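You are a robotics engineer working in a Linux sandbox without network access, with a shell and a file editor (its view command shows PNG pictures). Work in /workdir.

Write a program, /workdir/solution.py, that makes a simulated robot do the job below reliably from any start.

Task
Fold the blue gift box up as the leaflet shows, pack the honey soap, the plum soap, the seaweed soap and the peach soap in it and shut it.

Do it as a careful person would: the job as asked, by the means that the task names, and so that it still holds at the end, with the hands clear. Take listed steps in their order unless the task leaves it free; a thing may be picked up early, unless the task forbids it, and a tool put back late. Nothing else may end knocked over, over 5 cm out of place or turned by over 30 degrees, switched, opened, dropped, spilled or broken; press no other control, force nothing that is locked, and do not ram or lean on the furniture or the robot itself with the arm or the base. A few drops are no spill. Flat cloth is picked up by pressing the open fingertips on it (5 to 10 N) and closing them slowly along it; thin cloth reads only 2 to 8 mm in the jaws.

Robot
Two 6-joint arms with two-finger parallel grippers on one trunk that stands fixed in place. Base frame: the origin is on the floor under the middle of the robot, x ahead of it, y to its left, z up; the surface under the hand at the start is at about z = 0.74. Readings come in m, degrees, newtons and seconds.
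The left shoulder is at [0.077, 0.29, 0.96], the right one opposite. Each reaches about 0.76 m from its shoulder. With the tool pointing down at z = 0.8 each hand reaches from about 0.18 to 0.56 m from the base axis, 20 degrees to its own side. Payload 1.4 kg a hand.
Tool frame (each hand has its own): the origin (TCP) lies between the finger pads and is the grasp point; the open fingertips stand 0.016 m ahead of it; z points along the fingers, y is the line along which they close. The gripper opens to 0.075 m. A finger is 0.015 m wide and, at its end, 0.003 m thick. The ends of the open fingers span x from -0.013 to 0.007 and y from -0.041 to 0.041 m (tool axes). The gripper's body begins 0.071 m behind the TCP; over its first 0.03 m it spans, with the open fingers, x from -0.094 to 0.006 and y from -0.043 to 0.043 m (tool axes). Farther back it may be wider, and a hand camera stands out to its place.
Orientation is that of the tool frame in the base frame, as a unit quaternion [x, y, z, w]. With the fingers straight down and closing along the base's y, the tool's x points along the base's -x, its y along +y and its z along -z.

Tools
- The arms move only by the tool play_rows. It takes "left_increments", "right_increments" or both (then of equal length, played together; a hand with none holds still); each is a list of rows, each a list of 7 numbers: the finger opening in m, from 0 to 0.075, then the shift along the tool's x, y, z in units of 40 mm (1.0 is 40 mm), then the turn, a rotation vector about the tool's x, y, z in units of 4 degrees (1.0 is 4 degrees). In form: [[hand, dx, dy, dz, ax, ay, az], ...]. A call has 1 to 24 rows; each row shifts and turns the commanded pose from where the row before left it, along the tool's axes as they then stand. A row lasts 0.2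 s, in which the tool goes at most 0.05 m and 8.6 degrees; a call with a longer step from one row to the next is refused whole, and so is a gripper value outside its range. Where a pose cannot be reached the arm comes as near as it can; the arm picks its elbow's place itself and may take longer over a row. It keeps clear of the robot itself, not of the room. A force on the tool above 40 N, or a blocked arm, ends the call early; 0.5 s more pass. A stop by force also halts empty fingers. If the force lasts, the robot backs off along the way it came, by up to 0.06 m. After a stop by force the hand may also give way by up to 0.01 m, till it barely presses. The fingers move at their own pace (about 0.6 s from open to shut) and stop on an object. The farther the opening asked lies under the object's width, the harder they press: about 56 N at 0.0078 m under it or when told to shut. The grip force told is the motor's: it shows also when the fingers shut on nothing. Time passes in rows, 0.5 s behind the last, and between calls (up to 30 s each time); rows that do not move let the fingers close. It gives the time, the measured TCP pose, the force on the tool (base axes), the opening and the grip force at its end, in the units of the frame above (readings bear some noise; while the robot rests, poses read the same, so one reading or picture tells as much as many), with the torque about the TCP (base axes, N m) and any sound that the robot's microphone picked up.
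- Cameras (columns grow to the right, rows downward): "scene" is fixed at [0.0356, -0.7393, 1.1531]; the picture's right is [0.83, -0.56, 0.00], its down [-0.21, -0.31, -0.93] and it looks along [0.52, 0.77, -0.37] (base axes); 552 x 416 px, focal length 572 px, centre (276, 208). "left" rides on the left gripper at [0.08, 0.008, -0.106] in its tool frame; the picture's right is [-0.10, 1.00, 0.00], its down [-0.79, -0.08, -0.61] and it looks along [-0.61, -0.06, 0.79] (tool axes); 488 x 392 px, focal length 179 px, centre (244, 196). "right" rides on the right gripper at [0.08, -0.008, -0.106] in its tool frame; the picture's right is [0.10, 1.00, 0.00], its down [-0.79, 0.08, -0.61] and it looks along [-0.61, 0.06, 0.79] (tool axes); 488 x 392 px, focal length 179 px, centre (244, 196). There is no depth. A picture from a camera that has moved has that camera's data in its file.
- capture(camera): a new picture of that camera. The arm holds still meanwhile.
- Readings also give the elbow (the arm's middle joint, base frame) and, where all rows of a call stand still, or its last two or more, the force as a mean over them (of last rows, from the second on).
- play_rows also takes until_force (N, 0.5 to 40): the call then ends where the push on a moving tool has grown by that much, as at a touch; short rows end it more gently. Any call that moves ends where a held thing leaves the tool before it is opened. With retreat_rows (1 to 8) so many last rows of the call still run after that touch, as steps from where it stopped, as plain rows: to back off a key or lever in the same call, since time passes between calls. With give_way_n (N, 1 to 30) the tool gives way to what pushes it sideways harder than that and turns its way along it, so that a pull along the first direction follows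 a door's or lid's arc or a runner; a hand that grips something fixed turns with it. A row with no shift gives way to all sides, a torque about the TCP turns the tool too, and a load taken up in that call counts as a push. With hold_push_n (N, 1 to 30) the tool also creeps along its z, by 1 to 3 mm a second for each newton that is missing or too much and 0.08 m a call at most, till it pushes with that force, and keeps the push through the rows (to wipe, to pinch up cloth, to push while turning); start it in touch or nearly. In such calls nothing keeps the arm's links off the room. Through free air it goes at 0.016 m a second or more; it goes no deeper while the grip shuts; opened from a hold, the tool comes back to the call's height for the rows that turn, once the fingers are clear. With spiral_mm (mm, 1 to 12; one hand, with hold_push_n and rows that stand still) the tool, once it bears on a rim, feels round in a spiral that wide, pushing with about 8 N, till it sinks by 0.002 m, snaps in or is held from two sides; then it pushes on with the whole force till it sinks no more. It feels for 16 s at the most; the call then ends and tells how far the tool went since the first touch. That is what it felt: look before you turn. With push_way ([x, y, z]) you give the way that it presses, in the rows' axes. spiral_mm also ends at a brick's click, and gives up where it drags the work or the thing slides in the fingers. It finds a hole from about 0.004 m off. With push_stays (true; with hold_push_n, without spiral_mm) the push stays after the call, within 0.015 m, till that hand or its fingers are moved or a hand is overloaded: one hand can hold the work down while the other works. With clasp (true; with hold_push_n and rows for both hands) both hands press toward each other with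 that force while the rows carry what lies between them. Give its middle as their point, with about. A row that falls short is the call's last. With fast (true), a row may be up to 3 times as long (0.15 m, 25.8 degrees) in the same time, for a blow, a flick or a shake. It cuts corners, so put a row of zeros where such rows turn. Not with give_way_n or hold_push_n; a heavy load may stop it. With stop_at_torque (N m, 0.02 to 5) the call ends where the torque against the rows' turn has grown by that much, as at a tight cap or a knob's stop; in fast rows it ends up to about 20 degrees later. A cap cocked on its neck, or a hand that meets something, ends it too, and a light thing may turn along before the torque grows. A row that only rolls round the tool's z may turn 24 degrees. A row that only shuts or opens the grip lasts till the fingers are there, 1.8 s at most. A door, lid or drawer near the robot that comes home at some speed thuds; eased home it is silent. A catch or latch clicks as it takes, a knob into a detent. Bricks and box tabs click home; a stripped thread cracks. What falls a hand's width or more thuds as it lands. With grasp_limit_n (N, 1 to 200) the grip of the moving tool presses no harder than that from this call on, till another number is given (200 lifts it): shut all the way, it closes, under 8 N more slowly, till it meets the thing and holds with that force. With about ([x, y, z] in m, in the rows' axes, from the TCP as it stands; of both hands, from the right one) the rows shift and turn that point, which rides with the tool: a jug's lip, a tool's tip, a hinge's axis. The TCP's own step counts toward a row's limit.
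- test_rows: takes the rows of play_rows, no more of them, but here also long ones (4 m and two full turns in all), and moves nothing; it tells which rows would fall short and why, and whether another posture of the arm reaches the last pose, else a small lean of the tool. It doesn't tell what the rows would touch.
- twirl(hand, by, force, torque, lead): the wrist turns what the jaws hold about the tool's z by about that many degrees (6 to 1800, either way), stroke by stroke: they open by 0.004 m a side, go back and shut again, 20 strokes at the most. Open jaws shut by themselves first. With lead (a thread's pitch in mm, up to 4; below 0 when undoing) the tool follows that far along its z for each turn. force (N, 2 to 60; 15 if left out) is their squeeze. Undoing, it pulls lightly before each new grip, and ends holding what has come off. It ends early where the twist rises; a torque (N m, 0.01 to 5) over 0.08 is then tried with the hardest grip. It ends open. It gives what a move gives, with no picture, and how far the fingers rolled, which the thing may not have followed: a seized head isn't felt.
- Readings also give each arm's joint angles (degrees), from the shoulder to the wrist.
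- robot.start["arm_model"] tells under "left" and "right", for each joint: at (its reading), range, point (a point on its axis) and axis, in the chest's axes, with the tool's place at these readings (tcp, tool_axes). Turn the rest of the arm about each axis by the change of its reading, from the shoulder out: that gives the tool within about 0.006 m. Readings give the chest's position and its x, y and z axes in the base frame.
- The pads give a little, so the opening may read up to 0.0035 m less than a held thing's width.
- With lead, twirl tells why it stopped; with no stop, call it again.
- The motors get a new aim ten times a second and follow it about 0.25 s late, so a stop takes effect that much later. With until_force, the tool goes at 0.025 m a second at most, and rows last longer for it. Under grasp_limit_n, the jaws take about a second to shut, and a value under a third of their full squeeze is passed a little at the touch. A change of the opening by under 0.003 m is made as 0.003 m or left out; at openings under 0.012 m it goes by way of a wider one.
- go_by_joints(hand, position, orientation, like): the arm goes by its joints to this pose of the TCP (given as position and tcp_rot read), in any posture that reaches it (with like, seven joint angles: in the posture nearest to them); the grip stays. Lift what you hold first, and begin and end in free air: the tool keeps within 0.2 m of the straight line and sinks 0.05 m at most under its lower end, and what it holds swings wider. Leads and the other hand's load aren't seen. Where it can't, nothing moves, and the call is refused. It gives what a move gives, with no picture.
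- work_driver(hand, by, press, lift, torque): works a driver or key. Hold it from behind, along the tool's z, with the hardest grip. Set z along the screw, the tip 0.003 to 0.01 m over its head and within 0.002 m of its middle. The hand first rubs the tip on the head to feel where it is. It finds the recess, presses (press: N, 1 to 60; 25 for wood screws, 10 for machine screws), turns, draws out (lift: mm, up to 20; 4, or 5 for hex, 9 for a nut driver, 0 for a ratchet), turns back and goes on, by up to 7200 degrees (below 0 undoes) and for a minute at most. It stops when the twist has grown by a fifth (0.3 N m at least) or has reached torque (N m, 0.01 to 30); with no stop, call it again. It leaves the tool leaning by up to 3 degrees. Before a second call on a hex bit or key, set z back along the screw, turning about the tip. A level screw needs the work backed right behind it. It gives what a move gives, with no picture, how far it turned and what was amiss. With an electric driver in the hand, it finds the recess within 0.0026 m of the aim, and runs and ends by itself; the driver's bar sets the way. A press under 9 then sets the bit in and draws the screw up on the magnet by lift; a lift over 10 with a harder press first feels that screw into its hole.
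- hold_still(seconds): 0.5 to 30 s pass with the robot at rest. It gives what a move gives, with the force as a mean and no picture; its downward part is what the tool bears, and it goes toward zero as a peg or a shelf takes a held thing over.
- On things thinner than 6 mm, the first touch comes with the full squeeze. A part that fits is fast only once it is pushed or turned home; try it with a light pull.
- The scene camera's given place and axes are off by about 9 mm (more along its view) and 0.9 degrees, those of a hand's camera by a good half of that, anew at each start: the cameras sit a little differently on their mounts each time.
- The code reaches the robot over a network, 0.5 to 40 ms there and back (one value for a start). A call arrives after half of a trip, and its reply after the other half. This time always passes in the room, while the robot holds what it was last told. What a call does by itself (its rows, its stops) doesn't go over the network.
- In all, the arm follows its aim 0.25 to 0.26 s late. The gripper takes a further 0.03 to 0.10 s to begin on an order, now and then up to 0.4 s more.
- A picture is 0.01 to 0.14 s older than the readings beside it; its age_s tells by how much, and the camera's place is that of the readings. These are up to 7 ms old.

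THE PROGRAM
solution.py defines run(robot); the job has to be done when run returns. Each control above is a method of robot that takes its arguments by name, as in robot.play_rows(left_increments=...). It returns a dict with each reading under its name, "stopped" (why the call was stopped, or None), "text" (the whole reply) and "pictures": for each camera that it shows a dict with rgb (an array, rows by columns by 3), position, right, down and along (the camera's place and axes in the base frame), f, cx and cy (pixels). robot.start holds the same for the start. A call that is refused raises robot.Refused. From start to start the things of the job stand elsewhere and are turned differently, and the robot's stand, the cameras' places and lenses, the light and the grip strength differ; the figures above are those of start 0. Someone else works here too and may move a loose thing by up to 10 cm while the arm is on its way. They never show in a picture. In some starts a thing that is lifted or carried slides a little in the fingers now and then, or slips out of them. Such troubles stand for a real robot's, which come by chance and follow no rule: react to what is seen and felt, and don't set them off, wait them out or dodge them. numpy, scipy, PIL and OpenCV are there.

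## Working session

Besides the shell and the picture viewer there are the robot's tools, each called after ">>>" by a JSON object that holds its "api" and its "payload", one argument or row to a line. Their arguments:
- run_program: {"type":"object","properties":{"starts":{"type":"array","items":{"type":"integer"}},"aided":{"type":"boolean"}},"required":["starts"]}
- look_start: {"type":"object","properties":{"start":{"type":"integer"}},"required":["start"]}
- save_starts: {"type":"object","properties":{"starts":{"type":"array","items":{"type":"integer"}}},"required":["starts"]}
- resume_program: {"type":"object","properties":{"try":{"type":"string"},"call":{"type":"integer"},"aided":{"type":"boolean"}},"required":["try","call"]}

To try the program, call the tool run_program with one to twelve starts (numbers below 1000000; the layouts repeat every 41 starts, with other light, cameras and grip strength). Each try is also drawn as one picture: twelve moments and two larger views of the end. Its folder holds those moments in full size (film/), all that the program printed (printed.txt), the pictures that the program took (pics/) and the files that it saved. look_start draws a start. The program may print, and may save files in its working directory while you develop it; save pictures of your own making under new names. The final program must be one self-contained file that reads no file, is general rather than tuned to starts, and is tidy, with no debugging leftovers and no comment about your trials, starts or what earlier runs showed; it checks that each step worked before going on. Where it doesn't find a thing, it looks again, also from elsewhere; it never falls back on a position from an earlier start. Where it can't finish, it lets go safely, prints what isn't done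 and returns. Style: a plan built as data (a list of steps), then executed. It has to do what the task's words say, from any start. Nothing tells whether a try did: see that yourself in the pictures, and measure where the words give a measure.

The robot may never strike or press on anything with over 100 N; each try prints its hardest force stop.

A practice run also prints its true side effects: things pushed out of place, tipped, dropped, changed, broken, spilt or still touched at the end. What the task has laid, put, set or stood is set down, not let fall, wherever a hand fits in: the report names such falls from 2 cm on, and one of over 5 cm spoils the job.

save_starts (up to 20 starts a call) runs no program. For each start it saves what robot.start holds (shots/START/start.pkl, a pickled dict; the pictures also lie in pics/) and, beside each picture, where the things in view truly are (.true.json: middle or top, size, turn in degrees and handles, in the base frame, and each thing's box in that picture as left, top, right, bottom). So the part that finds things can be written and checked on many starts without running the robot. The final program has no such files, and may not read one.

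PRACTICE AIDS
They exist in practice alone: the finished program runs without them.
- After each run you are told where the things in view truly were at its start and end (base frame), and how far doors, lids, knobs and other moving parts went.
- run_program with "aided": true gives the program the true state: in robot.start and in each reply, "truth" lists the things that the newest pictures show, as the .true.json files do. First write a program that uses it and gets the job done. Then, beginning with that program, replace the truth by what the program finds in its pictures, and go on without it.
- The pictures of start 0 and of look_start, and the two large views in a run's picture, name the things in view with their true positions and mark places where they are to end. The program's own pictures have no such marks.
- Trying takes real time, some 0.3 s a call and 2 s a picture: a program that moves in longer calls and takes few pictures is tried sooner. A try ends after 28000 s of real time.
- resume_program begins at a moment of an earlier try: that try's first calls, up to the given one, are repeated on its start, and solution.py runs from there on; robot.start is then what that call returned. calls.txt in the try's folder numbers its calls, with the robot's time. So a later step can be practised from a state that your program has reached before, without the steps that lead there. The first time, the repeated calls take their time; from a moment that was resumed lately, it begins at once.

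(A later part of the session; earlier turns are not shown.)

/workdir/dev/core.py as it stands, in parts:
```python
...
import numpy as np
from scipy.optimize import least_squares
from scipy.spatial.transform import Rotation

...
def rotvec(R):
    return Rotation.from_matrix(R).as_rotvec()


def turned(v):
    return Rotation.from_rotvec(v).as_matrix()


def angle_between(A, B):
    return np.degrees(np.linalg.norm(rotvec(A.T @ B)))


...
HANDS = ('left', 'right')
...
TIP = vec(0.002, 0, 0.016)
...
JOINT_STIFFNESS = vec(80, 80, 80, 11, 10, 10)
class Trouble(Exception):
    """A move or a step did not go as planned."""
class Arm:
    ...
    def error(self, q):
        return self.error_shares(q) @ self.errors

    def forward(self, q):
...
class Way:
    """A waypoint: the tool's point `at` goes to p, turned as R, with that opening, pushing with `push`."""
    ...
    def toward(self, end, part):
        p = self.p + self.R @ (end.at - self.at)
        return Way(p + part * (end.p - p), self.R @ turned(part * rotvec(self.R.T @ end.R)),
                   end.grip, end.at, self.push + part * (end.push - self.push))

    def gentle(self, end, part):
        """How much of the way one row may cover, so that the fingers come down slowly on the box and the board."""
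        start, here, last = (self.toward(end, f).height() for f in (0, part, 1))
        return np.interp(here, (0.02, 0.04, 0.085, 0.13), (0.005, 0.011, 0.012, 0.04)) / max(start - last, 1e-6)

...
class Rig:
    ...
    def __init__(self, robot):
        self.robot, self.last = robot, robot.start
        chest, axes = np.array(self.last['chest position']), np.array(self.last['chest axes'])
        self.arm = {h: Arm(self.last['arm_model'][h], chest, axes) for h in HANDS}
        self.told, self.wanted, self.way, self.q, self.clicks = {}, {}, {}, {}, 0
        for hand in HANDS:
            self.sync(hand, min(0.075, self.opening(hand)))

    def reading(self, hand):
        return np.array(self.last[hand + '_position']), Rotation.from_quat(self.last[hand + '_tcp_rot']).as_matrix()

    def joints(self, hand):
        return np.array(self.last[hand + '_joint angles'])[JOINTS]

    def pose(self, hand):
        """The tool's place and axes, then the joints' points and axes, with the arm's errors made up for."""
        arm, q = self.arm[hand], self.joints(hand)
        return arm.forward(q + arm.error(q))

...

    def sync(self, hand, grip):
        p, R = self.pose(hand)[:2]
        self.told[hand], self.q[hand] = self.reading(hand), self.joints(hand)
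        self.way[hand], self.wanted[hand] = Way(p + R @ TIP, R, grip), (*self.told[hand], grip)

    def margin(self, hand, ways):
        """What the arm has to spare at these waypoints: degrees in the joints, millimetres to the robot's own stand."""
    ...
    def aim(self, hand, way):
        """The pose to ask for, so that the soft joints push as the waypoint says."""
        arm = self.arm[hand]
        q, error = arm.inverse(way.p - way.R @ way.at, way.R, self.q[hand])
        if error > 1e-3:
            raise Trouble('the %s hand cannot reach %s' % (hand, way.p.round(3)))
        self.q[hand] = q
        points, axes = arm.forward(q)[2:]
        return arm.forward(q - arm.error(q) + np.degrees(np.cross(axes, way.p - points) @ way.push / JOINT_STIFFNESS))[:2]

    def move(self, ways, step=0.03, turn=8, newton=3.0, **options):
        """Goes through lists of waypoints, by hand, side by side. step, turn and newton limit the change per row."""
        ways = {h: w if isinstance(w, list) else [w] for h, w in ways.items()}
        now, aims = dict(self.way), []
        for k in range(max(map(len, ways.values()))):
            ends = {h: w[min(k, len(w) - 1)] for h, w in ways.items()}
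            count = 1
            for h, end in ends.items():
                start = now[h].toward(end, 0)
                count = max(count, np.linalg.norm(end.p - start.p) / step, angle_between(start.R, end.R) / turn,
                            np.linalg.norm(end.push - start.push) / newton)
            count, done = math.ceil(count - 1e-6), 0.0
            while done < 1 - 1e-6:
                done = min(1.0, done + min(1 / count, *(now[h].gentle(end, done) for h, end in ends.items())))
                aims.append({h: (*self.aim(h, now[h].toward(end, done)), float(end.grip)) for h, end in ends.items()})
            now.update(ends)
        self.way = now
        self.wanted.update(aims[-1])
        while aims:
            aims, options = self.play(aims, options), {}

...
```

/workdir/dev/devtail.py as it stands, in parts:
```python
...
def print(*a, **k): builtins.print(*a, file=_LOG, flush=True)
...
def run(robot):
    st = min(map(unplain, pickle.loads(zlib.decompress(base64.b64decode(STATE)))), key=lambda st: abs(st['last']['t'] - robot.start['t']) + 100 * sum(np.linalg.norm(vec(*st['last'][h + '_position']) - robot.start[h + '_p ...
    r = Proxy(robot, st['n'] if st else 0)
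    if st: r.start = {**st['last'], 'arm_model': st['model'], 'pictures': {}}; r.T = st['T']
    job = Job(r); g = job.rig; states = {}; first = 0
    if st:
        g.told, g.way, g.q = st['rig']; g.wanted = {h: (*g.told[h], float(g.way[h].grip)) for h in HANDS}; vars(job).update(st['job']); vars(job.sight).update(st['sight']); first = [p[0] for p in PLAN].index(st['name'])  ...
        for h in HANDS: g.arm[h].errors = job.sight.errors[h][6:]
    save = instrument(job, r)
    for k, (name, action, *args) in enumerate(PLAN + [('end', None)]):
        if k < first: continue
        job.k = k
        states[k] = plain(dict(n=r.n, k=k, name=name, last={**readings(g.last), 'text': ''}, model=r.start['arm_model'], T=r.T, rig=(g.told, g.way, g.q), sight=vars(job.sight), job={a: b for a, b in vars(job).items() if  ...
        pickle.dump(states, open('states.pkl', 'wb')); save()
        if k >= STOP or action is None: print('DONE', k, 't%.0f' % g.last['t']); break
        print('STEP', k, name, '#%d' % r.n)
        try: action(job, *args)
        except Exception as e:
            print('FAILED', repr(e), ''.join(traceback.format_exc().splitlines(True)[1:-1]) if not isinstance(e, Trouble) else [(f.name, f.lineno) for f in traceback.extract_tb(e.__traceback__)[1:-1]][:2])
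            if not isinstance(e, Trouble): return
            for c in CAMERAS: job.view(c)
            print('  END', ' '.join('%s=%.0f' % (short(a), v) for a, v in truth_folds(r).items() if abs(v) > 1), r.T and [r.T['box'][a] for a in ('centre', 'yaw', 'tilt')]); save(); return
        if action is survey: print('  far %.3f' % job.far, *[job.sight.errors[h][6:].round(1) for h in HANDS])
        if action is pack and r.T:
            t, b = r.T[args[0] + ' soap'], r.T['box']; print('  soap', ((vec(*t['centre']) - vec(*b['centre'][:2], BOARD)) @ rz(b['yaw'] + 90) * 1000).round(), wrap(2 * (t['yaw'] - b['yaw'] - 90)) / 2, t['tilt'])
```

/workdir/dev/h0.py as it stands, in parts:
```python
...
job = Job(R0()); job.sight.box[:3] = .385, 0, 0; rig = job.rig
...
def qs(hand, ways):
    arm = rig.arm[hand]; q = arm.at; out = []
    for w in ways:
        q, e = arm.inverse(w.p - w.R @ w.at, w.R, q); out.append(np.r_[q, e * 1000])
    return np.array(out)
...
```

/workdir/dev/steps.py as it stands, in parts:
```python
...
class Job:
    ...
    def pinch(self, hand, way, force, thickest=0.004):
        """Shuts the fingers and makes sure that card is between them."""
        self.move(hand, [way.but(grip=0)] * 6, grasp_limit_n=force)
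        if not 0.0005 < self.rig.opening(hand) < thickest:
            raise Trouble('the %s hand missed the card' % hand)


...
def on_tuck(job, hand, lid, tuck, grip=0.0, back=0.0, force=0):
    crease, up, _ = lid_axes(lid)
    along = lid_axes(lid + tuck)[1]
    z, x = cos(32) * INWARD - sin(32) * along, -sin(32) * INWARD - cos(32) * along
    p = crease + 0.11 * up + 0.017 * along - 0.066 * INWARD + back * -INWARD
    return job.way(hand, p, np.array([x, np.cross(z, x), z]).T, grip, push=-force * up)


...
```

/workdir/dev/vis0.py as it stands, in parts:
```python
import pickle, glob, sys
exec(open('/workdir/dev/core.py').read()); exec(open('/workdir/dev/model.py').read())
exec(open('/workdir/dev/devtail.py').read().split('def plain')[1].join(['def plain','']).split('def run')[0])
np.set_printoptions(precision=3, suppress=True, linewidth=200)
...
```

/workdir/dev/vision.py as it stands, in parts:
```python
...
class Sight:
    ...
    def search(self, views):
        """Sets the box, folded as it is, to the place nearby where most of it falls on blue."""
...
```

```bash
cd /workdir && python - <<'E'
p='dev/core.py'; s=open(p).read()
i=s.index("    def move(self, ways")
s=s[:i]+'''    def divide(self, now, ways, step=0.03, turn=8, newton=3.0):
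        """The aims, row by row, from now through lists of waypoints. step, turn and newton limit the change per row."""
        aims = []
        for k in range(max(map(len, ways.values()))):
            ends = {h: w[min(k, len(w) - 1)] for h, w in ways.items()}
            count = 1
            for h, end in ends.items():
                start = now[h].toward(end, 0)
                count = max(count, np.linalg.norm(end.p - start.p) / step, angle_between(start.R, end.R) / turn,
                            np.linalg.norm(end.push - start.push) / newton)
            count, done = math.ceil(count - 1e-6), 0.0
            while done < 1 - 1e-6:
                done = min(1.0, done + min(1 / count, *(now[h].gentle(end, done) for h, end in ends.items())))
                aims.append({h: self.aim(h, now[h].toward(end, done)) for h, end in ends.items()})
            now = ends
        return aims

    def move(self, ways, squeeze=None, **limits):
        """Takes the hands through their waypoints, side by side. squeeze limits their grip from now on."""
        ways = {h: w if isinstance(w, list) else [w] for h, w in ways.items()}
        aims, options = self.divide(self.way, ways, **limits), {'grasp_limit_n': squeeze} if squeeze else {}
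        self.way, self.jolts = {**self.way, **{h: w[-1] for h, w in ways.items()}}, 0
        self.wanted.update(aims[-1])
        while aims:
            aims, options = self.play(aims, options), {}

    def play(self, aims, options):
        """Plays one call's worth of rows toward these aims and returns the aims that are left."""
        rows, reached = {h: [] for h in aims[0]}, [0]
        while reached[-1] < len(aims) and len(reached) <= 24:
            aim = aims[reached[-1]]
            parts = math.ceil(max(max(1, np.linalg.norm(p - self.told[h][0]) / 0.048, angle_between(self.told[h][1], R) / 8.4)
                                  for h, (p, R, _) in aim.items()))
            for h, (p, R, way) in aim.items():
                at, axes = self.told[h]
                shift, spin = (p - at) / parts, rotvec(axes.T @ R) / parts
                rows[h].append([float(way.grip), *(axes.T @ shift / 0.04), *(np.degrees(spin) / 4)])
                self.told[h] = at + shift, axes @ turned(spin)
            reached.append(reached[-1] + (parts == 1))
        self.last = self.robot.play_rows(**{h + '_increments': r for h, r in rows.items()}, **options)
        self.clicks += self.last['text'].count('click')
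        stop = self.last['stopped'] or ('out of reach' if 'out of reach' in self.last['text'] else '')
        if not stop:
            return aims[reached[-1]:]
        row = re.search(r'row (\\d+)', stop)
        played = min(reached[int(row.group(1)) if row else -1], len(aims) - 1)
        return self.take_up(stop, [{**self.wanted, **aim} for aim in aims[played:]])

    def take_up(self, stop, aims):
        """Card that leaves the fingers, or a jolt under a firm push, stops the hands for nothing: then they go on."""
        self.told = {h: self.reading(h) for h in HANDS}
        if 'held thing' in stop:
            return aims
        ways = {h: way for h, (_, _, way) in aims[0].items()}
        self.jolts += 1
        if 'force' in stop and self.jolts <= 3 and any(np.linalg.norm(way.push) > 10 for way in ways.values()):
            return self.divide({h: self.measured(h, ways[h].grip) for h in HANDS}, {h: [ways[h]] for h in HANDS}, 0.005, 2, 2.0) + aims
        for hand in HANDS:
            self.sync(hand, ways[hand].grip)
        raise Trouble('a move ended early: ' + stop)
'''
s=s.replace('''    def sync(self, hand, grip):
        p, R = self.pose(hand)[:2]
        self.told[hand], self.q[hand] = self.reading(hand), self.joints(hand)
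        self.way[hand], self.wanted[hand] = Way(p + R @ TIP, R, grip), (*self.told[hand], grip)
''','''    def measured(self, hand, grip):
        p, R = self.pose(hand)[:2]
        return Way(p + R @ TIP, R, grip)

    def sync(self, hand, grip):
        self.told[hand], self.q[hand], self.way[hand] = self.reading(hand), self.joints(hand), self.measured(hand, grip)
        self.wanted[hand] = *self.told[hand], self.way[hand]
''')
s=s.replace('''        return arm.forward(q - arm.error(q) + np.degrees(np.cross(axes, way.p - points) @ way.push / JOINT_STIFFNESS))[:2]
''','''        return (*arm.forward(q - arm.error(q) + np.degrees(np.cross(axes, way.p - points) @ way.push / JOINT_STIFFNESS))[:2], way)
''').replace('"""The pose to ask for, so that the soft joints push as the waypoint says."""','"""The place and axes to ask for, so that the soft joints push as the waypoint says, and that waypoint."""')
s=s.replace("self.told, self.wanted, self.way, self.q, self.clicks = {}, {}, {}, {}, 0","self.told, self.wanted, self.way, self.q, self.clicks, self.jolts = {}, {}, {}, {}, 0, 0")
s=s.replace("from scipy.optimize import least_squares\n","")
open(p,'w').write(s)
p='dev/steps.py'; s=open(p).read(); s=s.replace('grasp_limit_n=','squeeze='); open(p,'w').write(s)
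p='dev/devtail.py'; s=open(p).read(); s=s.replace("(*g.told[h], float(g.way[h].grip))","(*g.told[h], g.way[h])"); open(p,'w').write(s)
E
cat dev/dry.py | head -70; dev/L 087_start6 41 43; dev/L 087_start16 41 43
```

```text
"""dry.py [first step] [last step] : follows the waypoints ideally and reports tight spots"""
import sys, pickle; sys.path.insert(0, '/workdir/dev')
import numpy as np
from fitcoll import frames, gap, stack, centres
SP = np.load('/workdir/dev/spheres.npy'); SP[SP[:, 0] == 3, 4] += .006
kw = dict(x.split('=') for x in sys.argv[1:] if '=' in x); a = [int(x) for x in sys.argv[1:] if '=' not in x]
exec(''.join(open('/workdir/dev/%s.py' % p).read() for p in ['core', 'model', 'vision', 'steps']))
import cv2
def cloud(g, h):
    P = []; N = []
    for s in (1, -1):
        for d in np.linspace(0.022, .087, 8):
            for x in np.linspace(.007, -.003 - 1.045 * d, 6):
                for y in (g / 2, g / 2 + .003 + .27 * d * (1 - .5 * (.007 - x) / .1)): P.append((x, s * y, .016 - d)); N.append('finger')
    for x in np.linspace(-.094, .006, 6):
        for y in np.linspace(-.047, .047, 7):
            for z in (-.071, -.1): P.append((x, y, z)); N.append('palm')
    for x in (-.014, .014):
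        for y in (-.014, .014):
            for z in (-.014, .014): P.append((.085 + x, y + .008 * SIDE[h], -.11 + z)); N.append('cam')
    for x in np.linspace(0, .08, 6): P.append((x, 0, -.105)); N.append('rod')
    return np.array(P), N
def panel_dist(P, folds):
    out = {}
    for n, (R, t) in panel_frames(folds).items():
        L = (P - t) @ R; poly = (np.array(PANELS[n][3]) * 1000).astype(np.float32)
        d = np.array([max(0, -cv2.pointPolygonTest(poly, (float(x * 1000), float(y * 1000)), True)) for x, y in L[:, :2]]) / 1000
        out[n] = np.hypot(d, L[:, 2] - .001)
    return out
LOW = []
class Dry(Rig):
    def move(s, ways, **k):
        ways = {h: w if isinstance(w, list) else [w] for h, w in ways.items()}; bad = {}
        def note(key, v, lim):
            if v < lim: bad[key] = min(bad.get(key, 999), round(v))
        for k in range(max(map(len, ways.values()))):
            ends = {h: w[min(k, len(w) - 1)] for h, w in ways.items()}
            for f in (.25, .5, .75, 1):
                now = {h: s.way[h].toward(ends[h], f) if h in ends else s.way[h] for h in HANDS}; F = {}
                for h, w in now.items():
                    q, e = s.arm[h].inverse(w.p - w.R @ w.at, w.R, s.q[h])
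                    if e > 1e-3: q, e = min([(q, e), s.arm[h].inverse(w.p - w.R @ w.at, w.R, s.joints(h))], key=lambda r: r[1])
                    s.q[h] = q if e < 1e-3 else s.joints(h); F[h] = stack([frames(h, q)])
                    if h not in ends: continue
                    r = s.arm[h].range; m = np.minimum(q - r[:, 0], r[:, 1] - q)
                    note(h[0] + ' IK', -e * 1000, -1); note('%s J%d' % (h[0], m.argmin() + 1), m.min(), 10)
                    P, N = cloud(w.grip, h); P = (P - w.at) @ w.R.T + w.p; C = centres(F[h], SP)[0][SP[:, 0] < 3]
                    rad = np.r_[np.zeros(len(P)), SP[SP[:, 0] < 3, 4]]; P = np.r_[P, C]; N = N + ['wrist'] * len(C)
                    if K < 30: LOW.append((((np.r_[P, [w.p]] - job.sight.pose()[0]) @ job.sight.pose()[1]) - np.outer(np.r_[rad, 0], UP)))
                    z = (P[:, 2] - rad - BOARD) * 1000; z[np.array(N) == 'finger'] += 22; note(h[0] + ' low ' + N[z.argmin()], z.min(), 25)
                    note(h[0] + ' near', (P[:, 0] - rad)[P[:, 2] < .88].min() * 1000 if (P[:, 2] < .88).any() else 999, 175)
                    for n, d in panel_dist((P - job.sight.pose()[0]) @ job.sight.pose()[1], folds()).items():
                        d = (d - rad) * 1000; i = d.argmin()
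                        if panel_frames(folds())[n][0][2, 2] < .99: note('%s %s/%s' % (h[0], N[i], n), d[i], 8)
                note('GAP', gap(F['left'], F['right'], SP)[0] * 1000, 25)
            s.way.update(ends)
        if any('IK' in k for k in bad): bad = {k: v for k, v in bad.items() if 'IK' in k or ' J' in k}
        if 'all' not in kw: bad = {k: v for k, v in bad.items() if 'finger/' not in k}
        if bad and a[0] <= K: f = sys._getframe(1); f = f.f_back if f.f_code.co_name == 'move' else f; print('   ', f.f_code.co_name, f.f_lineno - OFF, bad)
    clicks = property(lambda s: 2, lambda s, v: None)
    def torque(s, h): return np.zeros(3)
    def point(s, h): return s.way[h].p
    def push(s, h): return s.way[h].push
    def opening(s, h): return s.way[h].grip if h in s.way else .075
OFF = 0
class R: start = pickle.load(open('/workdir/shots/0/start.pkl', 'rb')); T = None
Rig = Dry
def folds(): return dict(zip(FOLDS, job.sight.box[3:]))
def look(s, folds=(), **k):
    for f, v in dict(folds).items(): s.sight[f] = v[0]
== 087_start6
STEP 41 fold the tuck #481
  m#482 fold_tuck:1368 l [ 68  66 168] e[-2  1  0] F[ 0 -1 -5] g1.3/35 
  m#483 fold_tuck:1369 l [ 40  66 182] e[ 3  0 -1] F[-3  3 -1] g1.3/35 
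STEP 42 let go #483
  m#484 free_tuck:1402 l [ 24 150 196] e[-1 -1 -3] F[-2  2  1] g22.2/0 
STEP 43 shut the lid #484
  m#485 park:968 l [ 27 234 160] e[-2 -1  0] F[0 0 0] g0.0/45 r [  45 -246  160] e[-1  2  1] F[0 0 0] g0.0/44 
  L#488 t730 shut_lid:1408 (397 8 -2.4) [ 7.7  1.3 -0.4] q0.86/1239 L=-12 T=49
  m#489 shut_lid:1425 r [ 71 -15 202] e[0 0 0] F[0 0 0] g49.8/0 
  m#490 follow:975 r [ 57 -15 195] e[ 1 -2 -4] F[0 0 0] g49.8/0 
  m#491 follow:975 r [ 43 -14 187] e[ 1 -3 -4] F[-1  0 -1] g49.8/0 
  m#492 follow:975 r [  5 -13 164] e[-5 -4  0] F[ 1  1 -4] g50.0/0 
  m#493 follow:975 r [ -3 -11 146] e[-14  -7   0] F[ 2  1 -4] g47.1/1 
  m#494 follow:975 r [ -5  -9 134] e[-7 -4  0] F[ 2  1 -4] g44.3/1 
  m#495 follow:975 r [-12 -11 130] e[-6 -1 -6] F[ 1  0 -1] g41.2/0 
  m#496 follow:975 r [-25 -15 123] e[ 0  0 -4] F[ 0 -1 -1] g41.2/0 
  m#497 follow:975 r [-32 -15 116] e[-1 -2 -3] F[0 0 0] g41.2/0 
  m#498 follow:975 r [-38 -15 100] e[-2 -2 -4] F[0 0 0] g41.0/0 
  m#499 follow:975 r [-41 -13  89] e[-2 -4 -4] F[0 0 0] g41.2/0 
  m#500 follow:975 r [-45 -15  74] e[-1 -2  0] F[ 1  1 -2] g41.0/0 
  m#501 follow:975 r [-45 -13  61] e[-3 -3 -3] F[ 2  1 -2] g41.2/0 
  m#502 shut_lid:1434 r [-15 -15  87] e[-5 -4 -5] F[ 0  0 -1] g60.4/1 
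  m#503 shut_lid:1435 r [-20 -15  62] e[-3 -4  3] F[  3   2 -10] g60.2/0 
  m#504 shut_lid:1436 r [-20 -15 142] e[ 1 -2 -2] F[-1  0  1] g60.2/0 
  m#505 park:968 r [  49 -246  160] e[-1 -1  0] F[0 0 0] g0.0/44 
  L#508 t758 shut_lid:1438 (423 14 -1.0) [ 7.8  1.6 -0. ] q0.73/838 L=51 T=86 !T 86/38
FAILED Trouble('the lid stands at 51 degrees') [('shut_lid', 1439)]
  END rw=88 lw=89 T=38 L=52 ro=90 rt=87 li=94 lt=86 ri=92 lo=90 [[0.415, 0.012, 0.75], -91.0, 0]
== 087_start16
STEP 41 fold the tuck #431
  m#432 fold_tuck:1368 l [ 68  66 168] e[-3  0  2] F[ 1 -2 -5] g1.0/53 
  m#433 fold_tuck:1369 l [ 40  66 182] e[4 2 0] F[-1  0 -2] g1.0/53 
STEP 42 let go #433
  m#434 free_tuck:1402 l [ 24 150 196] e[-1  1 -2] F[ 2 -2 -1] g22.1/0 
STEP 43 shut the lid #434
  m#435 park:968 l [ 54 236 160] e[-2 -1  1] F[0 0 0] g0.0/33 r [  45 -244  160] e[-2  3  1] F[0 0 0] g0.0/30 
  L#438 t666 shut_lid:1408 (379 2 0.9) [ 1.4 -5.4 -1.1] q0.88/924 L=-9 T=48
  m#439 shut_lid:1425 r [ 63 -15 203] e[ 0 -1  0] F[0 0 0] g49.9/0 
  m#440 follow:975 r [ 50 -15 195] e[ 0 -2 -1] F[ 0  0 -1] g49.9/0 
  m#441 follow:975 r [ 37 -14 183] e[ 0 -2  2] F[ 0  1 -3] g49.9/0 
  m#442 follow:975 r [  6 -13 159] e[-8 -4  3] F[ 2  1 -5] g50.2/1 
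  m#443 follow:975 r [  1 -12 142] e[-21  -6   1] F[ 3  1 -5] g47.4/1 
  m#444 follow:975 r [ -4 -12 133] e[-10  -4  -2] F[ 2  1 -3] g44.5/1 
  m#445 follow:975 r [ -8 -11 131] e[-7 -3 -6] F[ 2  0 -2] g41.6/1 
  m#446 follow:975 r [-25 -15 123] e[-2 -1 -4] F[ 0 -1 -1] g41.6/0 
  m#447 follow:975 r [-30 -14 115] e[-2 -2 -3] F[ 0  0 -1] g41.3/0 
  m#448 follow:975 r [-38 -15 100] e[-3 -3 -3] F[ 0  0 -1] g41.3/0 
  m#449 follow:975 r [-40 -13  88] e[-4 -5 -5] F[ 1  0 -1] g41.6/0 
  m#450 follow:975 r [-45 -15  74] e[-1 -2 -1] F[ 1  1 -2] g41.3/0 
  m#451 follow:975 r [-45 -14  62] e[-2 -3 -2] F[ 1  1 -2] g41.6/0 
  m#452 shut_lid:1434 r [-15 -15  87] e[-6 -4 -4] F[ 0  1 -2] g59.8/0 
  m#453 shut_lid:1435 r [-20 -15  62] e[-3 -3  5] F[  4   4 -11] g59.5/0 
  m#454 shut_lid:1436 r [-20 -15 142] e[-1 -3 -3] F[0 0 1] g59.8/0 
  m#455 park:968 r [  52 -242  160] e[-1  2  1] F[0 0 0] g0.0/40 
  L#458 t694 shut_lid:1438 (419 3 6.8) [ 4.7 -7.1 -2.2] q0.68/661 L=45 T=94 !T 94/44
FAILED Trouble('the lid stands at 45 degrees') [('shut_lid', 1439)]
  END ri=90 rt=89 ro=90 F=91 rw=89 L=49 T=44 lo=90 lt=86 li=93 lw=88 [[0.414, 0.01, 0.75], -81.0, 0]
```

```bash
cd /workdir; ls runs | tail -22 | tr '\n' ' '
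```

```text
078_start23 079_start23 080_start23 081_start23 082_start23 083_start23 084_start23 085_start23 086_start0 086_start12 086_start18 086_start27 086_start6 087_start0 087_start11 087_start12 087_start16 087_start22 087_start27 087_start3 087_start6 088_start0 
```

```bash
cd /workdir && python dev/mk.py 087_start6 41 087_start16 41 087_start3 41 watch=43 help=0
```

```text
resume 087_start6 call 481
resume 087_start16 call 431
resume 087_start3 call 488
```

>>> {"api": "resume_program", "payload": {
  "try": "087_start16",
  "call": 431,
  "aided": true
}}

```text
start 16: the program ran to its end; ended at 694 s after 48 calls; force stops 0; side effects: none; picture: runs/089_start16/film.png
truly, at the start (base frame, m): blue gift box middle [0.451, 0.089, 0.75], turned -151.0 degrees; honey soap middle [0.463, 0.41, 0.758], turned -83.0 degrees; blue gift box inside top [0.453, 0.085, 0.751], turned -151.0 degrees; plum soap middle [0.284, -0.217, 0.758], turned -68.0 degrees; seaweed soap middle [0.337, 0.308, 0.758], turned -139.0 degrees; peach soap middle [0.448, -0.31, 0.758], turned 106.0 degrees; blue gift box right inner wall middle [0.284, -0.002, 0.75], turned to -0.0 degrees (shut 90.0, open 0.0); blue gift box right wall top middle [0.312, 0.013, 0.75], turned to -0.0 degrees (shut 90.0, open 0.0); blue gift box right outer wall middle [0.34, 0.029, 0.75], turned to 0.0 degrees (shut 90.0, open 0.0); blue gift box front wall middle [0.41, 0.164, 0.75], turned to 0.0 degrees (shut 90.0, open 0.0); blue gift box right front ear middle [0.307, 0.107, 0.75], turned to -0.0 degrees (shut 90.0, open 0.0); blue gift box right back ear middle [0.388, -0.042, 0.75], turned to 0.0 degrees (shut 90.0, open 0.0); blue gift box right lid wing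 middle [0.437, -0.115, 0.75], turned to 0.0 degrees (shut 90.0, open 0.0); blue gift box left front ear middle [0.514, 0.22, 0.75], turned to -0.0 degrees (shut 90.0, open 0.0); blue gift box back wall middle [0.492, 0.013, 0.75], turned to -0.0 degrees (shut 90.0, open 0.0); gift box work board middle [0.478, 0.04, 0.744], turned -90.0 degrees
truly, at the end (base frame, m): blue gift box middle [0.405, 0.013, 0.75], turned -84.0 degrees; honey soap middle [0.394, 0.071, 0.76], turned -173.0 degrees; plum soap middle [0.406, -0.05, 0.76], turned 5.0 degrees; seaweed soap middle [0.395, 0.033, 0.76], turned -173.0 degrees; peach soap middle [0.4, -0.011, 0.76], turned -176.0 degrees; blue gift box left lid wing middle [0.392, 0.1, 0.825], turned to 88.5 degrees (shut 90.0, open 0.0); blue gift box right lid wing middle [0.41, -0.075, 0.825], turned to 89.3 degrees (shut 90.0, open 0.0); blue gift box left wall top middle [0.395, 0.106, 0.81], turned to 85.9 degrees (shut 90.0, open 0.0); blue gift box right wall top middle [0.415, -0.081, 0.81], turned to 89.2 degrees (shut 90.0, open 0.0); blue gift box left outer wall middle [0.395, 0.108, 0.78], turned to 89.6 degrees (shut 90.0, open 0.0); blue gift box right outer wall middle [0.415, -0.083, 0.78], turned to 89.6 degrees (shut 90.0, open 0.0); blue gift box left inner wall middle [0.395, 0.103, 0.781], turned to 93.4 degrees (shut 90.0, open 0.0); blue gift box right inner wall middle [0.415, -0.078, 0.781], turned to 90.1 degrees (shut 90.0, open 0.0); blue gift box lid middle [0.415, 0.014, 0.842], turned to 52.6 degrees (shut 90.0, open 0.0); blue gift box tuck flap middle [0.344, 0.006, 0.873], turned to 38.7 degrees (shut 90.0, open 0.0); gift box work board middle [0.478, 0.04, 0.744], turned -90.0 degrees
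truly, parts that move: blue gift box right inner wall turns from 90 (shut) to 0 (open) degrees: -0 at the start, -0 to 122.8 on the way, 90.1 at the end; blue gift box right wall top turns from 90 (shut) to 0 (open) degrees: -0 at the start, -0.2 to 90.3 on the way, 89.2 at the end; blue gift box right outer wall turns from 90 (shut) to 0 (open) degrees: 0 at the start, 0 to 90.4 on the way, 89.6 at the end; blue gift box front wall turns from 90 (shut) to 0 (open) degrees: 0 at the start, 0 to 165.3 on the way, 90.9 at the end; blue gift box right front ear turns from 90 (shut) to 0 (open) degrees: -0 at the start, -77.9 to 172 on the way, 89.5 at the end; blue gift box right back ear turns from 90 (shut) to 0 (open) degrees: 0 at the start, -3.3 to 172 on the way, 89.5 at the end; blue gift box right lid wing turns from 90 (shut) to 0 (open) degrees: 0 at the start, -74.2 to 172 on the way, 89.3 at the end; blue gift box left front ear turns from 90 (shut) to 0 (open) degrees: -0 at the start, -77.9 to 172 on the way, 89.5 at the end
```

```bash
cd /workdir && dev/L 089 41 43
```

```text
== 089_start16
STEP 41 fold the tuck #431
  m#432 fold_tuck:1374 l [ 68  66 168] e[-3 -1  3] F[ 1 -1 -5] ft[0 1 7] g1.0/52.8 
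  m#433 fold_tuck:1375 l [ 40  66 182] e[4 2 0] F[-2  1 -2] ft[0 0 1] g1.0/52.8 
STEP 42 let go #433
  m#434 free_tuck:1408 l [ 24 150 196] e[-1  0 -1] F[ 1 -1  0] ft[4 2 0] g22.1/0.1 
STEP 43 shut the lid #434
  m#436 park:974 l [ 54 236 160] e[-2 -1  0] F[0 0 0] ft[-7 -1 -2] g0.0/32.9 r [  45 -244  160] e[-2  2  2] F[ 0  0 -1] ft[-5 -1 -1] g0.0/29.9  box [0.378, 0.007] 2.0 
  L#439 t666 shut_lid:1414 (379 1 1.1) [ 0.7 -5.9 -0.9] q0.88/923 L=-9 T=48
  m#441 shut_lid:1431 r [ 62 -15 203] e[-1 -1  0] F[0 0 0] ft[-3 -3 -1] g49.9/0.2  box [0.378, 0.007] 2.0 
  m#443 follow:981 r [ 48 -15 195] e[1 0 0] F[0 0 0] ft[10  5  4] g49.9/0.0  box [0.378, 0.007] 2.0 
  m#445 follow:981 r [ 35 -15 183] e[-1 -1  1] F[ 0  0 -2] ft[8 4 5] g49.9/0.0  box [0.378, 0.007] 2.0 
  m#447 follow:981 r [  7 -14 159] e[-7 -3  4] F[ 2  1 -5] ft[3 2 6] g50.2/1.2  box [0.378, 0.007] 2.0 
  m#449 follow:981 r [  0 -13 142] e[-20  -4   2] F[ 3  1 -5] ft[-6 -2  4] g47.4/1.2  box [0.378, 0.007] 2.0 
  m#451 follow:981 r [ -4 -13 133] e[-9 -2 -2] F[ 2  0 -3] ft[0 0 3] g44.5/0.6  box [0.403, 0.012] 6.0 
  m#453 follow:981 r [ -9 -13 131] e[-6 -2 -5] F[ 1  0 -1] ft[1 1 2] g41.6/0.4  box [0.405, 0.013] 6.0 
  m#455 follow:981 r [-25 -15 123] e[-2 -1 -4] F[ 0  0 -1] ft[3 2 1] g41.6/0.1  box [0.405, 0.013] 6.0 
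  m#457 follow:981 r [-30 -14 116] e[-2 -3 -4] F[ 0  0 -1] ft[2 1 1] g41.6/0.1  box [0.405, 0.013] 6.0 
  m#459 follow:981 r [-38 -15 100] e[-3 -2 -3] F[ 0  0 -1] ft[2 2 0] g41.6/0.1  box [0.405, 0.013] 6.0 
  m#461 follow:981 r [-40 -14  88] e[-3 -4 -5] F[0 0 0] ft[2 2 2] g41.6/0.6  box [0.405, 0.013] 6.0 
  m#463 follow:981 r [-45 -15  74] e[ 0 -2 -1] F[ 1  0 -1] ft[1 0 2] g41.6/0.0  box [0.405, 0.013] 6.0 
  m#465 follow:981 r [-46 -14  63] e[-2 -3 -2] F[ 1  1 -2] ft[ 0 -1  2] g41.6/0.1  box [0.405, 0.013] 6.0 
  m#467 shut_lid:1440 r [-15 -15  87] e[-5 -4 -4] F[ 0  0 -2] ft[-1  0  1] g59.8/0.8  box [0.405, 0.013] 6.0 
  m#469 shut_lid:1441 r [-20 -15  62] e[-4 -3  5] F[  4   4 -12] ft[-3 -5 10] g59.5/0.1  box [0.405, 0.013] 6.0 
  m#471 shut_lid:1442 r [-20 -15 142] e[ 0 -2 -2] F[-1  0  1] ft[ 0  0 -2] g59.8/0.1  box [0.405, 0.013] 6.0 
  m#473 park:974 r [  51 -242  160] e[-2  2  1] F[0 0 0] ft[-4  0 -1] g0.0/40.8  box [0.405, 0.013] 6.0 
  L#476 t694 shut_lid:1444 (408 7 4.7) [ 2.6 -5.9 -1.3] q0.76/630 L=53 T=87 !T 87/39
FAILED Trouble('the lid stands at 53 degrees') [('shut_lid', 1445)]
  END ri=90 rt=89 ro=90 rw=89 L=53 T=39 lo=90 lt=86 li=93 lw=88 [[0.405, 0.013, 0.75], -84.0, 0]
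```

```bash
cd /workdir && cat dev/sheet.py | head -30; ls runs/089_start16/pics | head -40 | tr '\n' ' '
```

```text
import sys,glob,os
from PIL import Image, ImageDraw
import numpy as np
# usage: sheet.py run|last pattern[,pattern] cols scale [crop] 
r=sys.argv[1]
r=sorted(glob.glob('/workdir/runs/*'))[-1] if r=='last' else sorted(glob.glob(f'/workdir/runs/{r}*'))[0]
fs=[]
for p in sys.argv[2].split(','):
    sl=None
    if '@' in p: p,sl=p.split('@')
    f=sorted(glob.glob(f'{r}/pics/*{p}*.png'),key=lambda x:int(os.path.basename(x).split('_')[0]))
    if sl: f=eval(f'f[{sl}]'); f=[f] if isinstance(f,str) else f
    fs+=f
cols=int(sys.argv[3]); sc=float(sys.argv[4])
crop=eval(sys.argv[5]) if len(sys.argv)>5 else None
ims=[]
for f in fs:
    m=Image.open(f).convert('RGB')
    if crop: m=m.crop(crop)
    m=Image.fromarray((255*(np.array(m)/255.)**0.75).astype('uint8'))
    m=m.resize((int(m.width*sc),int(m.height*sc)),Image.LANCZOS); ImageDraw.Draw(m).text((3,3),os.path.basename(f)[:-4],fill=(255,0,0)); ims.append(m)
w=max(m.width for m in ims);h=max(m.height for m in ims)
W=Image.new('RGB',(w*cols,h*((len(ims)+cols-1)//cols)))
for i,m in enumerate(ims): W.paste(m,(w*(i%cols),h*(i//cols)))
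W.save('/workdir/v/a.png'); print(W.size,len(ims))
480_scene.json 480_scene.png 485_scene.json 485_scene.png 486_left.json 486_left.png 487_right.json 487_right.png 488_scene.json 488_scene.png 490_scene.json 490_scene.png 492_scene.json 492_scene.png 494_scene.json 494_scene.png 496_scene.json 496_scene.png 498_scene.json 498_scene.png 500_scene.json 500_scene.png 502_scene.json 502_scene.png 504_scene.json 504_scene.png 506_scene.json 506_scene.png 508_scene.json 508_scene.png 510_scene.json 510_scene.png 512_scene.json 512_scene.png 514_scene.json 514_scene.png 516_scene.json 516_scene.png 518_scene.json 518_scene.png 
```

```bash
cd /workdir && python dev/sheet.py 089 "scene@2:10" 4 1.5 "(180,90,420,340)"
```

```text
(1440, 750) 8
```

View /workdir/v/a.png

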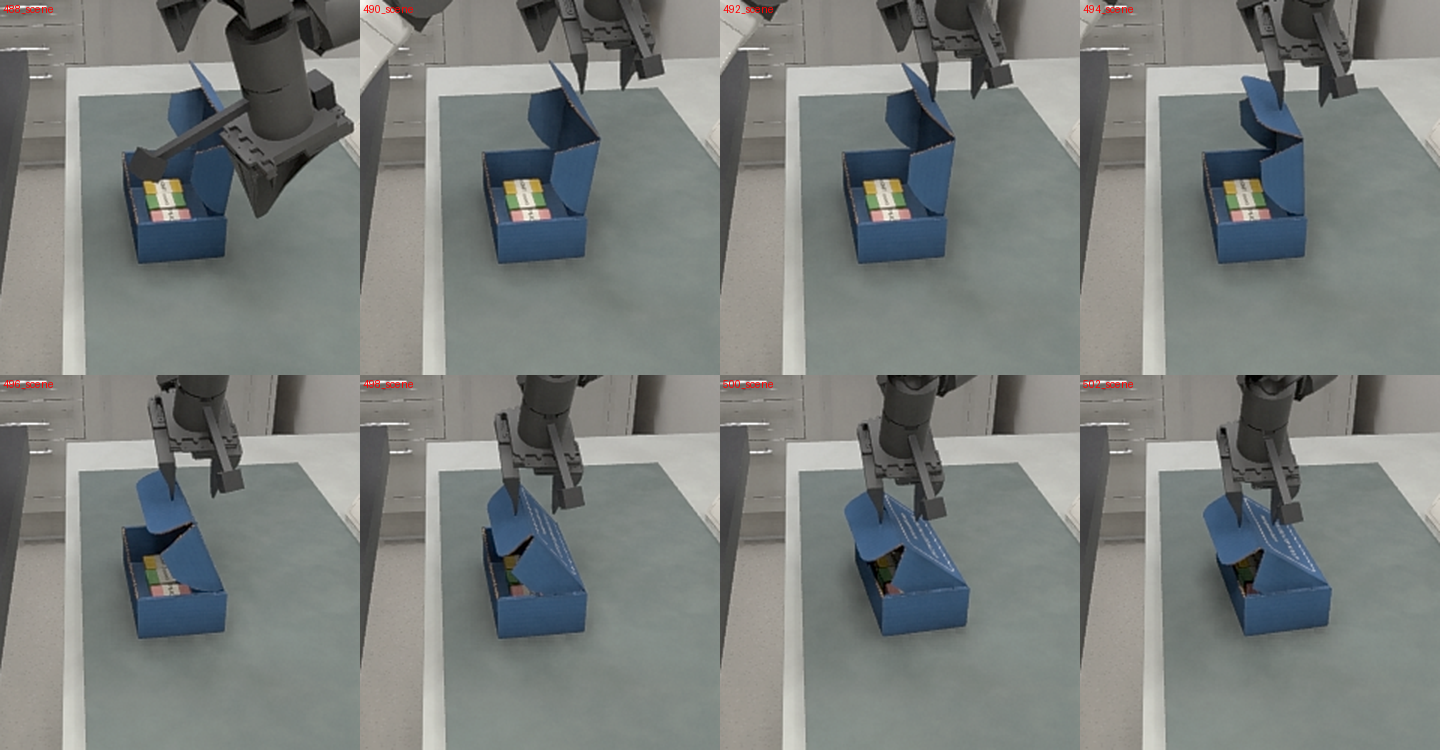

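```bash
cd /workdir; grep -h "hold_tuck.*L=" runs/087*/log.txt runs/086*/log.txt runs/085*/log.txt | cut -c1-110; cat dev/h0.py; sed -n 70,90p dev/dry.py
```

```text
  L#396 t607 hold_tuck:1357 (386 0 1.3) [ 1.7 -5.5 -1.7] q0.88/708 L=-12 T=1
  L#403 t616 hold_tuck:1364 (386 -0 1.1) [ 2.3 -6.1 -0.9] q0.82/723 L=-8 T=-3
  L#416 t634 hold_tuck:1357 (385 1 0.6) [ 2.2 -5.7 -1.4] q0.86/811 L=-13 T=3
  L#423 t643 hold_tuck:1364 (386 3 0.6) [ 2.5 -4.4 -1.4] q0.91/590 L=-1 T=-4
  L#374 t581 hold_tuck:1357 (393 -5 -6.6) [-6.7  0.2  0.4] q0.86/930 L=-17 T=-0
  L#381 t590 hold_tuck:1364 (392 -4 -7.3) [-6.9 -0.4  0.7] q0.83/716 L=-9 T=-2 !T -2/4
  L#394 t608 hold_tuck:1357 (389 -2 -8.8) [-7.   0.5  0.2] q0.85/1013 L=-14 T=3
  L#453 t698 hold_tuck:1357 (403 -6 -3.0) [-0.2 -4.2  0. ] q0.85/891 L=-16 T=0
  L#460 t707 hold_tuck:1364 (403 -7 -2.9) [-0.4 -5.3  0.1] q0.83/690 L=-7 T=0
  L#473 t725 hold_tuck:1357 (404 -5 -4.3) [-0.8 -3.6 -0.3] q0.86/984 L=-14 T=3
  L#480 t735 hold_tuck:1364 (404 -5 -4.1) [-1.4 -2.9 -0.1] q0.88/781 L=-11 T=2
  L#446 t670 hold_tuck:1357 (402 1 -2.4) [ 7.5  1.6 -0.4] q0.86/962 L=-16 T=-1
  L#453 t680 hold_tuck:1364 (401 0 -2.6) [7.6 1.  0.4] q0.85/801 L=-6 T=0
  L#466 t697 hold_tuck:1357 (399 2 -3.9) [7.4 2.2 0.1] q0.87/1012 L=-12 T=2
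  L#473 t707 hold_tuck:1364 (400 3 -4.0) [ 7.7  2.5 -0. ] q0.87/790 L=-6 T=0
  L#507 t824 hold_tuck:1315 (397 -8 -5.0) [-7.5  0.1  0. ] q0.87/921 L=-9 T=-1
  L#514 t833 hold_tuck:1321 (397 -9 -5.1) [-7.4 -1.  -0.1] q0.85/778 L=6 T=1 !rt 87/93
  L#527 t850 hold_tuck:1315 (398 -9 -5.3) [-7.5 -0.6 -0.3] q0.86/1033 L=1 T=2 !rt 87/93
  L#534 t860 hold_tuck:1321 (398 -9 -5.2) [-7.3  0.4 -0.2] q0.87/882 L=7 T=0
  L#398 t614 hold_tuck:1315 (395 -0 -2.3) [ 2.1 -4.1 -1.3] q0.85/983 L=-13 T=2
  L#405 t625 hold_tuck:1321 (395 0 -3.0) [ 1.8 -4.9 -1. ] q0.82/871 L=2 T=6
  L#418 t642 hold_tuck:1315 (397 2 -4.2) [ 1.1 -4.3 -1.2] q0.87/1102 L=-5 T=3
  L#425 t652 hold_tuck:1321 (397 3 -4.5) [ 2.2 -3.3 -1.5] q0.87/913 L=4 T=4
import sys, pickle, numpy as np
exec(''.join(open('/workdir/dev/%s.py' % p).read() for p in ['core', 'model', 'vision', 'steps']))
class R0: start = pickle.load(open('/workdir/shots/0/start.pkl', 'rb'))
job = Job(R0()); job.sight.box[:3] = .385, 0, 0; rig = job.rig
np.set_printoptions(precision=3, suppress=True, linewidth=200)
def qs(hand, ways):
    arm = rig.arm[hand]; q = arm.at; out = []
    for w in ways:
        q, e = arm.inverse(w.p - w.R @ w.at, w.R, q); out.append(np.r_[q, e * 1000])
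    return np.array(out)
_S = R0.start; MOUNT = {h: View(rig, h, _S['pictures'][h]).mount for h in HANDS}
def pose_arms(ways):
    for h, w in ways.items():
        q = qs(h, [w])[0][:6]; a = np.zeros(7); a[JOINTS] = q; rig.last = {**rig.last, h + '_joint angles': a, h + '_grip_width': w.grip}
def fake(cam):
    pic = dict(_S['pictures'][cam])
    if cam in HANDS:
        p, R = rig.pose(cam)[:2]; m, M = MOUNT[cam]; A = R @ M; pic.update(position=p + R @ m, right=A[:, 0], down=A[:, 1], along=A[:, 2])
    v = View(rig, cam, pic); v.place(np.zeros(13)); v.mask_arms(); return v
def info(v):
    """per fold: sum over visible edge points of (pixels per degree)^2"""
    S = job.sight; fr = S.frames(); ids, points, pixels, normal, clear, _, _ = v.edges(fr, 2)
    depth = (points - v.p) @ v.R[:, 2]; slope = np.c_[v.f * normal, -(normal * (pixels - v.centre)).sum(1)] @ v.R.T / depth[:, None]
    row = np.c_[slope, np.cross(points, slope)] @ S.motions(fr).T; row[:, 3:] *= HANGS[EDGE_OWNERS[ids]]; row[:, :2] *= .001
    row = row / np.where(clear, 1, 2.5)[:, None]; return row.T @ row
def doubts(I, prior=30): return np.sqrt(np.diag(np.linalg.inv(I + np.eye(len(I)) / prior ** 2)))
def state(**k):
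    job.sight.box[3:] = 0
    for f in FOLDS:
        s = {'back': 'B', 'front': 'F', 'lid': 'L', 'tuck': 'T'}.get(f) or ''.join(w[0] for w in f.split())
        if s in k: job.sight[f] = k[s]
SH = ['x', 'y', 'a'] + [{'back': 'B', 'front': 'F', 'lid': 'L', 'tuck': 'T'}.get(f) or ''.join(w[0] for w in f.split()) for f in FOLDS]
    for f, v in dict(folds).items(): s.sight[f] = v[0]
    return [None] * 3
Job.look = look; Job.view = lambda s, c: type('V', (), dict(ground=lambda s: np.ones((3,) + GROUND.shape[:2])))(); Job.expect = lambda *a: None
Job.pinch = lambda s, h, w, *a: s.move(h, w.but(grip=0))
holds_soap = lambda *a: True
_aside = set_aside
def set_aside(*a): _aside(*a); kw['sx'] = .42; print('  aside')
class SoapFinder:
    def __init__(s, v, n): s.n = n
    def lying(s, f=0): return vec(float(kw.get('sx', .45)), .36 * (1 if s.n in ('honey', 'seaweed') else -1), float(kw.get('sa', 30)), BOARD)
    def refine(s, p, x, st): return 1, 1, x
    def settle(s, x): return 1, 1, x
job = Job(R()); job.sight.box[:3] = [float(kw.get(k, d)) for k, d in (('x', .385), ('y', 0), ('yaw', 0))]; job.far = float(kw.get('far', .7)); a += [0, 99][len(a):]
for K, (name, action, *args) in enumerate(PLAN):
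    if K > a[1]: break
    if K >= a[0] and 'q' not in kw: print(K, name)
    if action is survey:
        for p, turn in SURVEY: job.rig.move({hand: at_workplace(hand, p, lean(*turn), OPEN) for hand in HANDS})
    elif action is make_room: view_side(job, args[0])
    else: action(job, *args)
```

```bash
cd /workdir && cat > /tmp/a.py <<'E'
exec(open('/workdir/dev/h0.py').read())
print(rig.arm['left'].range.T)
for x in (.35,.37,.385,.405):
  for yaw in (-9,-4,0,4,9):
    job.sight.box[:3]=x,0,yaw
    print(x,yaw,[round(rig.margin('left',[on_tuck(job,'left',0,0),on_tuck(job,'left',l,t,0,b)])) for l,t,b in ((-11,0,.08),(-11,0,0),(-3,0,0),(-5,50,0),(-5,85,0),(-5,85,.08),(-5,95,0),(-5,95,.08),(-5,105,0),(-15,98,0))])
job.sight.box[:3]=.385,0,0
print(qs('left',[on_tuck(job,'left',l,t) for l,t in ((-11,0),(-5,50),(-5,85),(-5,95))]))
E
python /tmp/a.py
```

```text
[[-148.  -88.    2.  -88.    2. -118.]
 [ 173.  118.  175.   88.  178.  118.]]
0.35 -9 [-14, 17, 30, 31, 4, 10, -88, -83, -220, 0]
0.35 -4 [8, 28, 31, 32, 1, 3, -113, -123, -257, -17]
0.35 0 [17, 30, 33, 29, -10, -11, -133, -162, -265, -32]
0.35 4 [25, 31, 34, 26, -22, -39, -152, -178, -275, -46]
0.35 9 [30, 33, 37, 23, -34, -57, -171, -208, -286, -62]
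0.37 -9 [-45, 11, 28, 31, 7, 13, -64, -60, -179, 4]
0.37 -4 [5, 24, 31, 32, 4, 6, -85, -94, -210, 0]
0.37 0 [14, 30, 32, 33, 1, 1, -103, -126, -238, -12]
0.37 4 [22, 31, 34, 30, -4, -18, -120, -165, -259, -25]
0.37 9 [30, 33, 36, 27, -16, -50, -138, -184, -266, -40]
0.385 -9 [-86, 7, 25, 31, 10, 15, -47, -45, -152, 6]
0.385 -4 [1, 20, 31, 32, 6, 9, -67, -75, -179, 3]
0.385 0 [11, 30, 32, 33, 4, 4, -82, -103, -203, 0]
0.385 4 [20, 31, 34, 34, 2, -4, -98, -137, -227, -11]
0.385 9 [30, 32, 36, 30, -4, -33, -115, -173, -254, -25]
0.405 -9 [-117, -18, 20, 26, 13, 18, -27, -26, -122, 9]
0.405 -4 [-27, 14, 31, 32, 9, 12, -44, -52, -143, 6]
0.405 0 [7, 25, 32, 33, 7, 7, -58, -76, -163, 4]
0.405 4 [17, 31, 33, 34, 5, 3, -72, -104, -183, 1]
0.405 9 [29, 32, 36, 34, 2, -13, -87, -145, -207, -6]
[[ 13.562  37.084  73.748  58.255  31.989 -64.284   0.027]
 [ 20.188   4.703 138.208 -22.716  48.171 -70.906   0.005]
 [ 23.39   24.981 155.773 -84.313  55.144 -85.184   0.001]
 [ 23.576  36.185 157.185 -88.     55.533 -90.058  82.368]]
```

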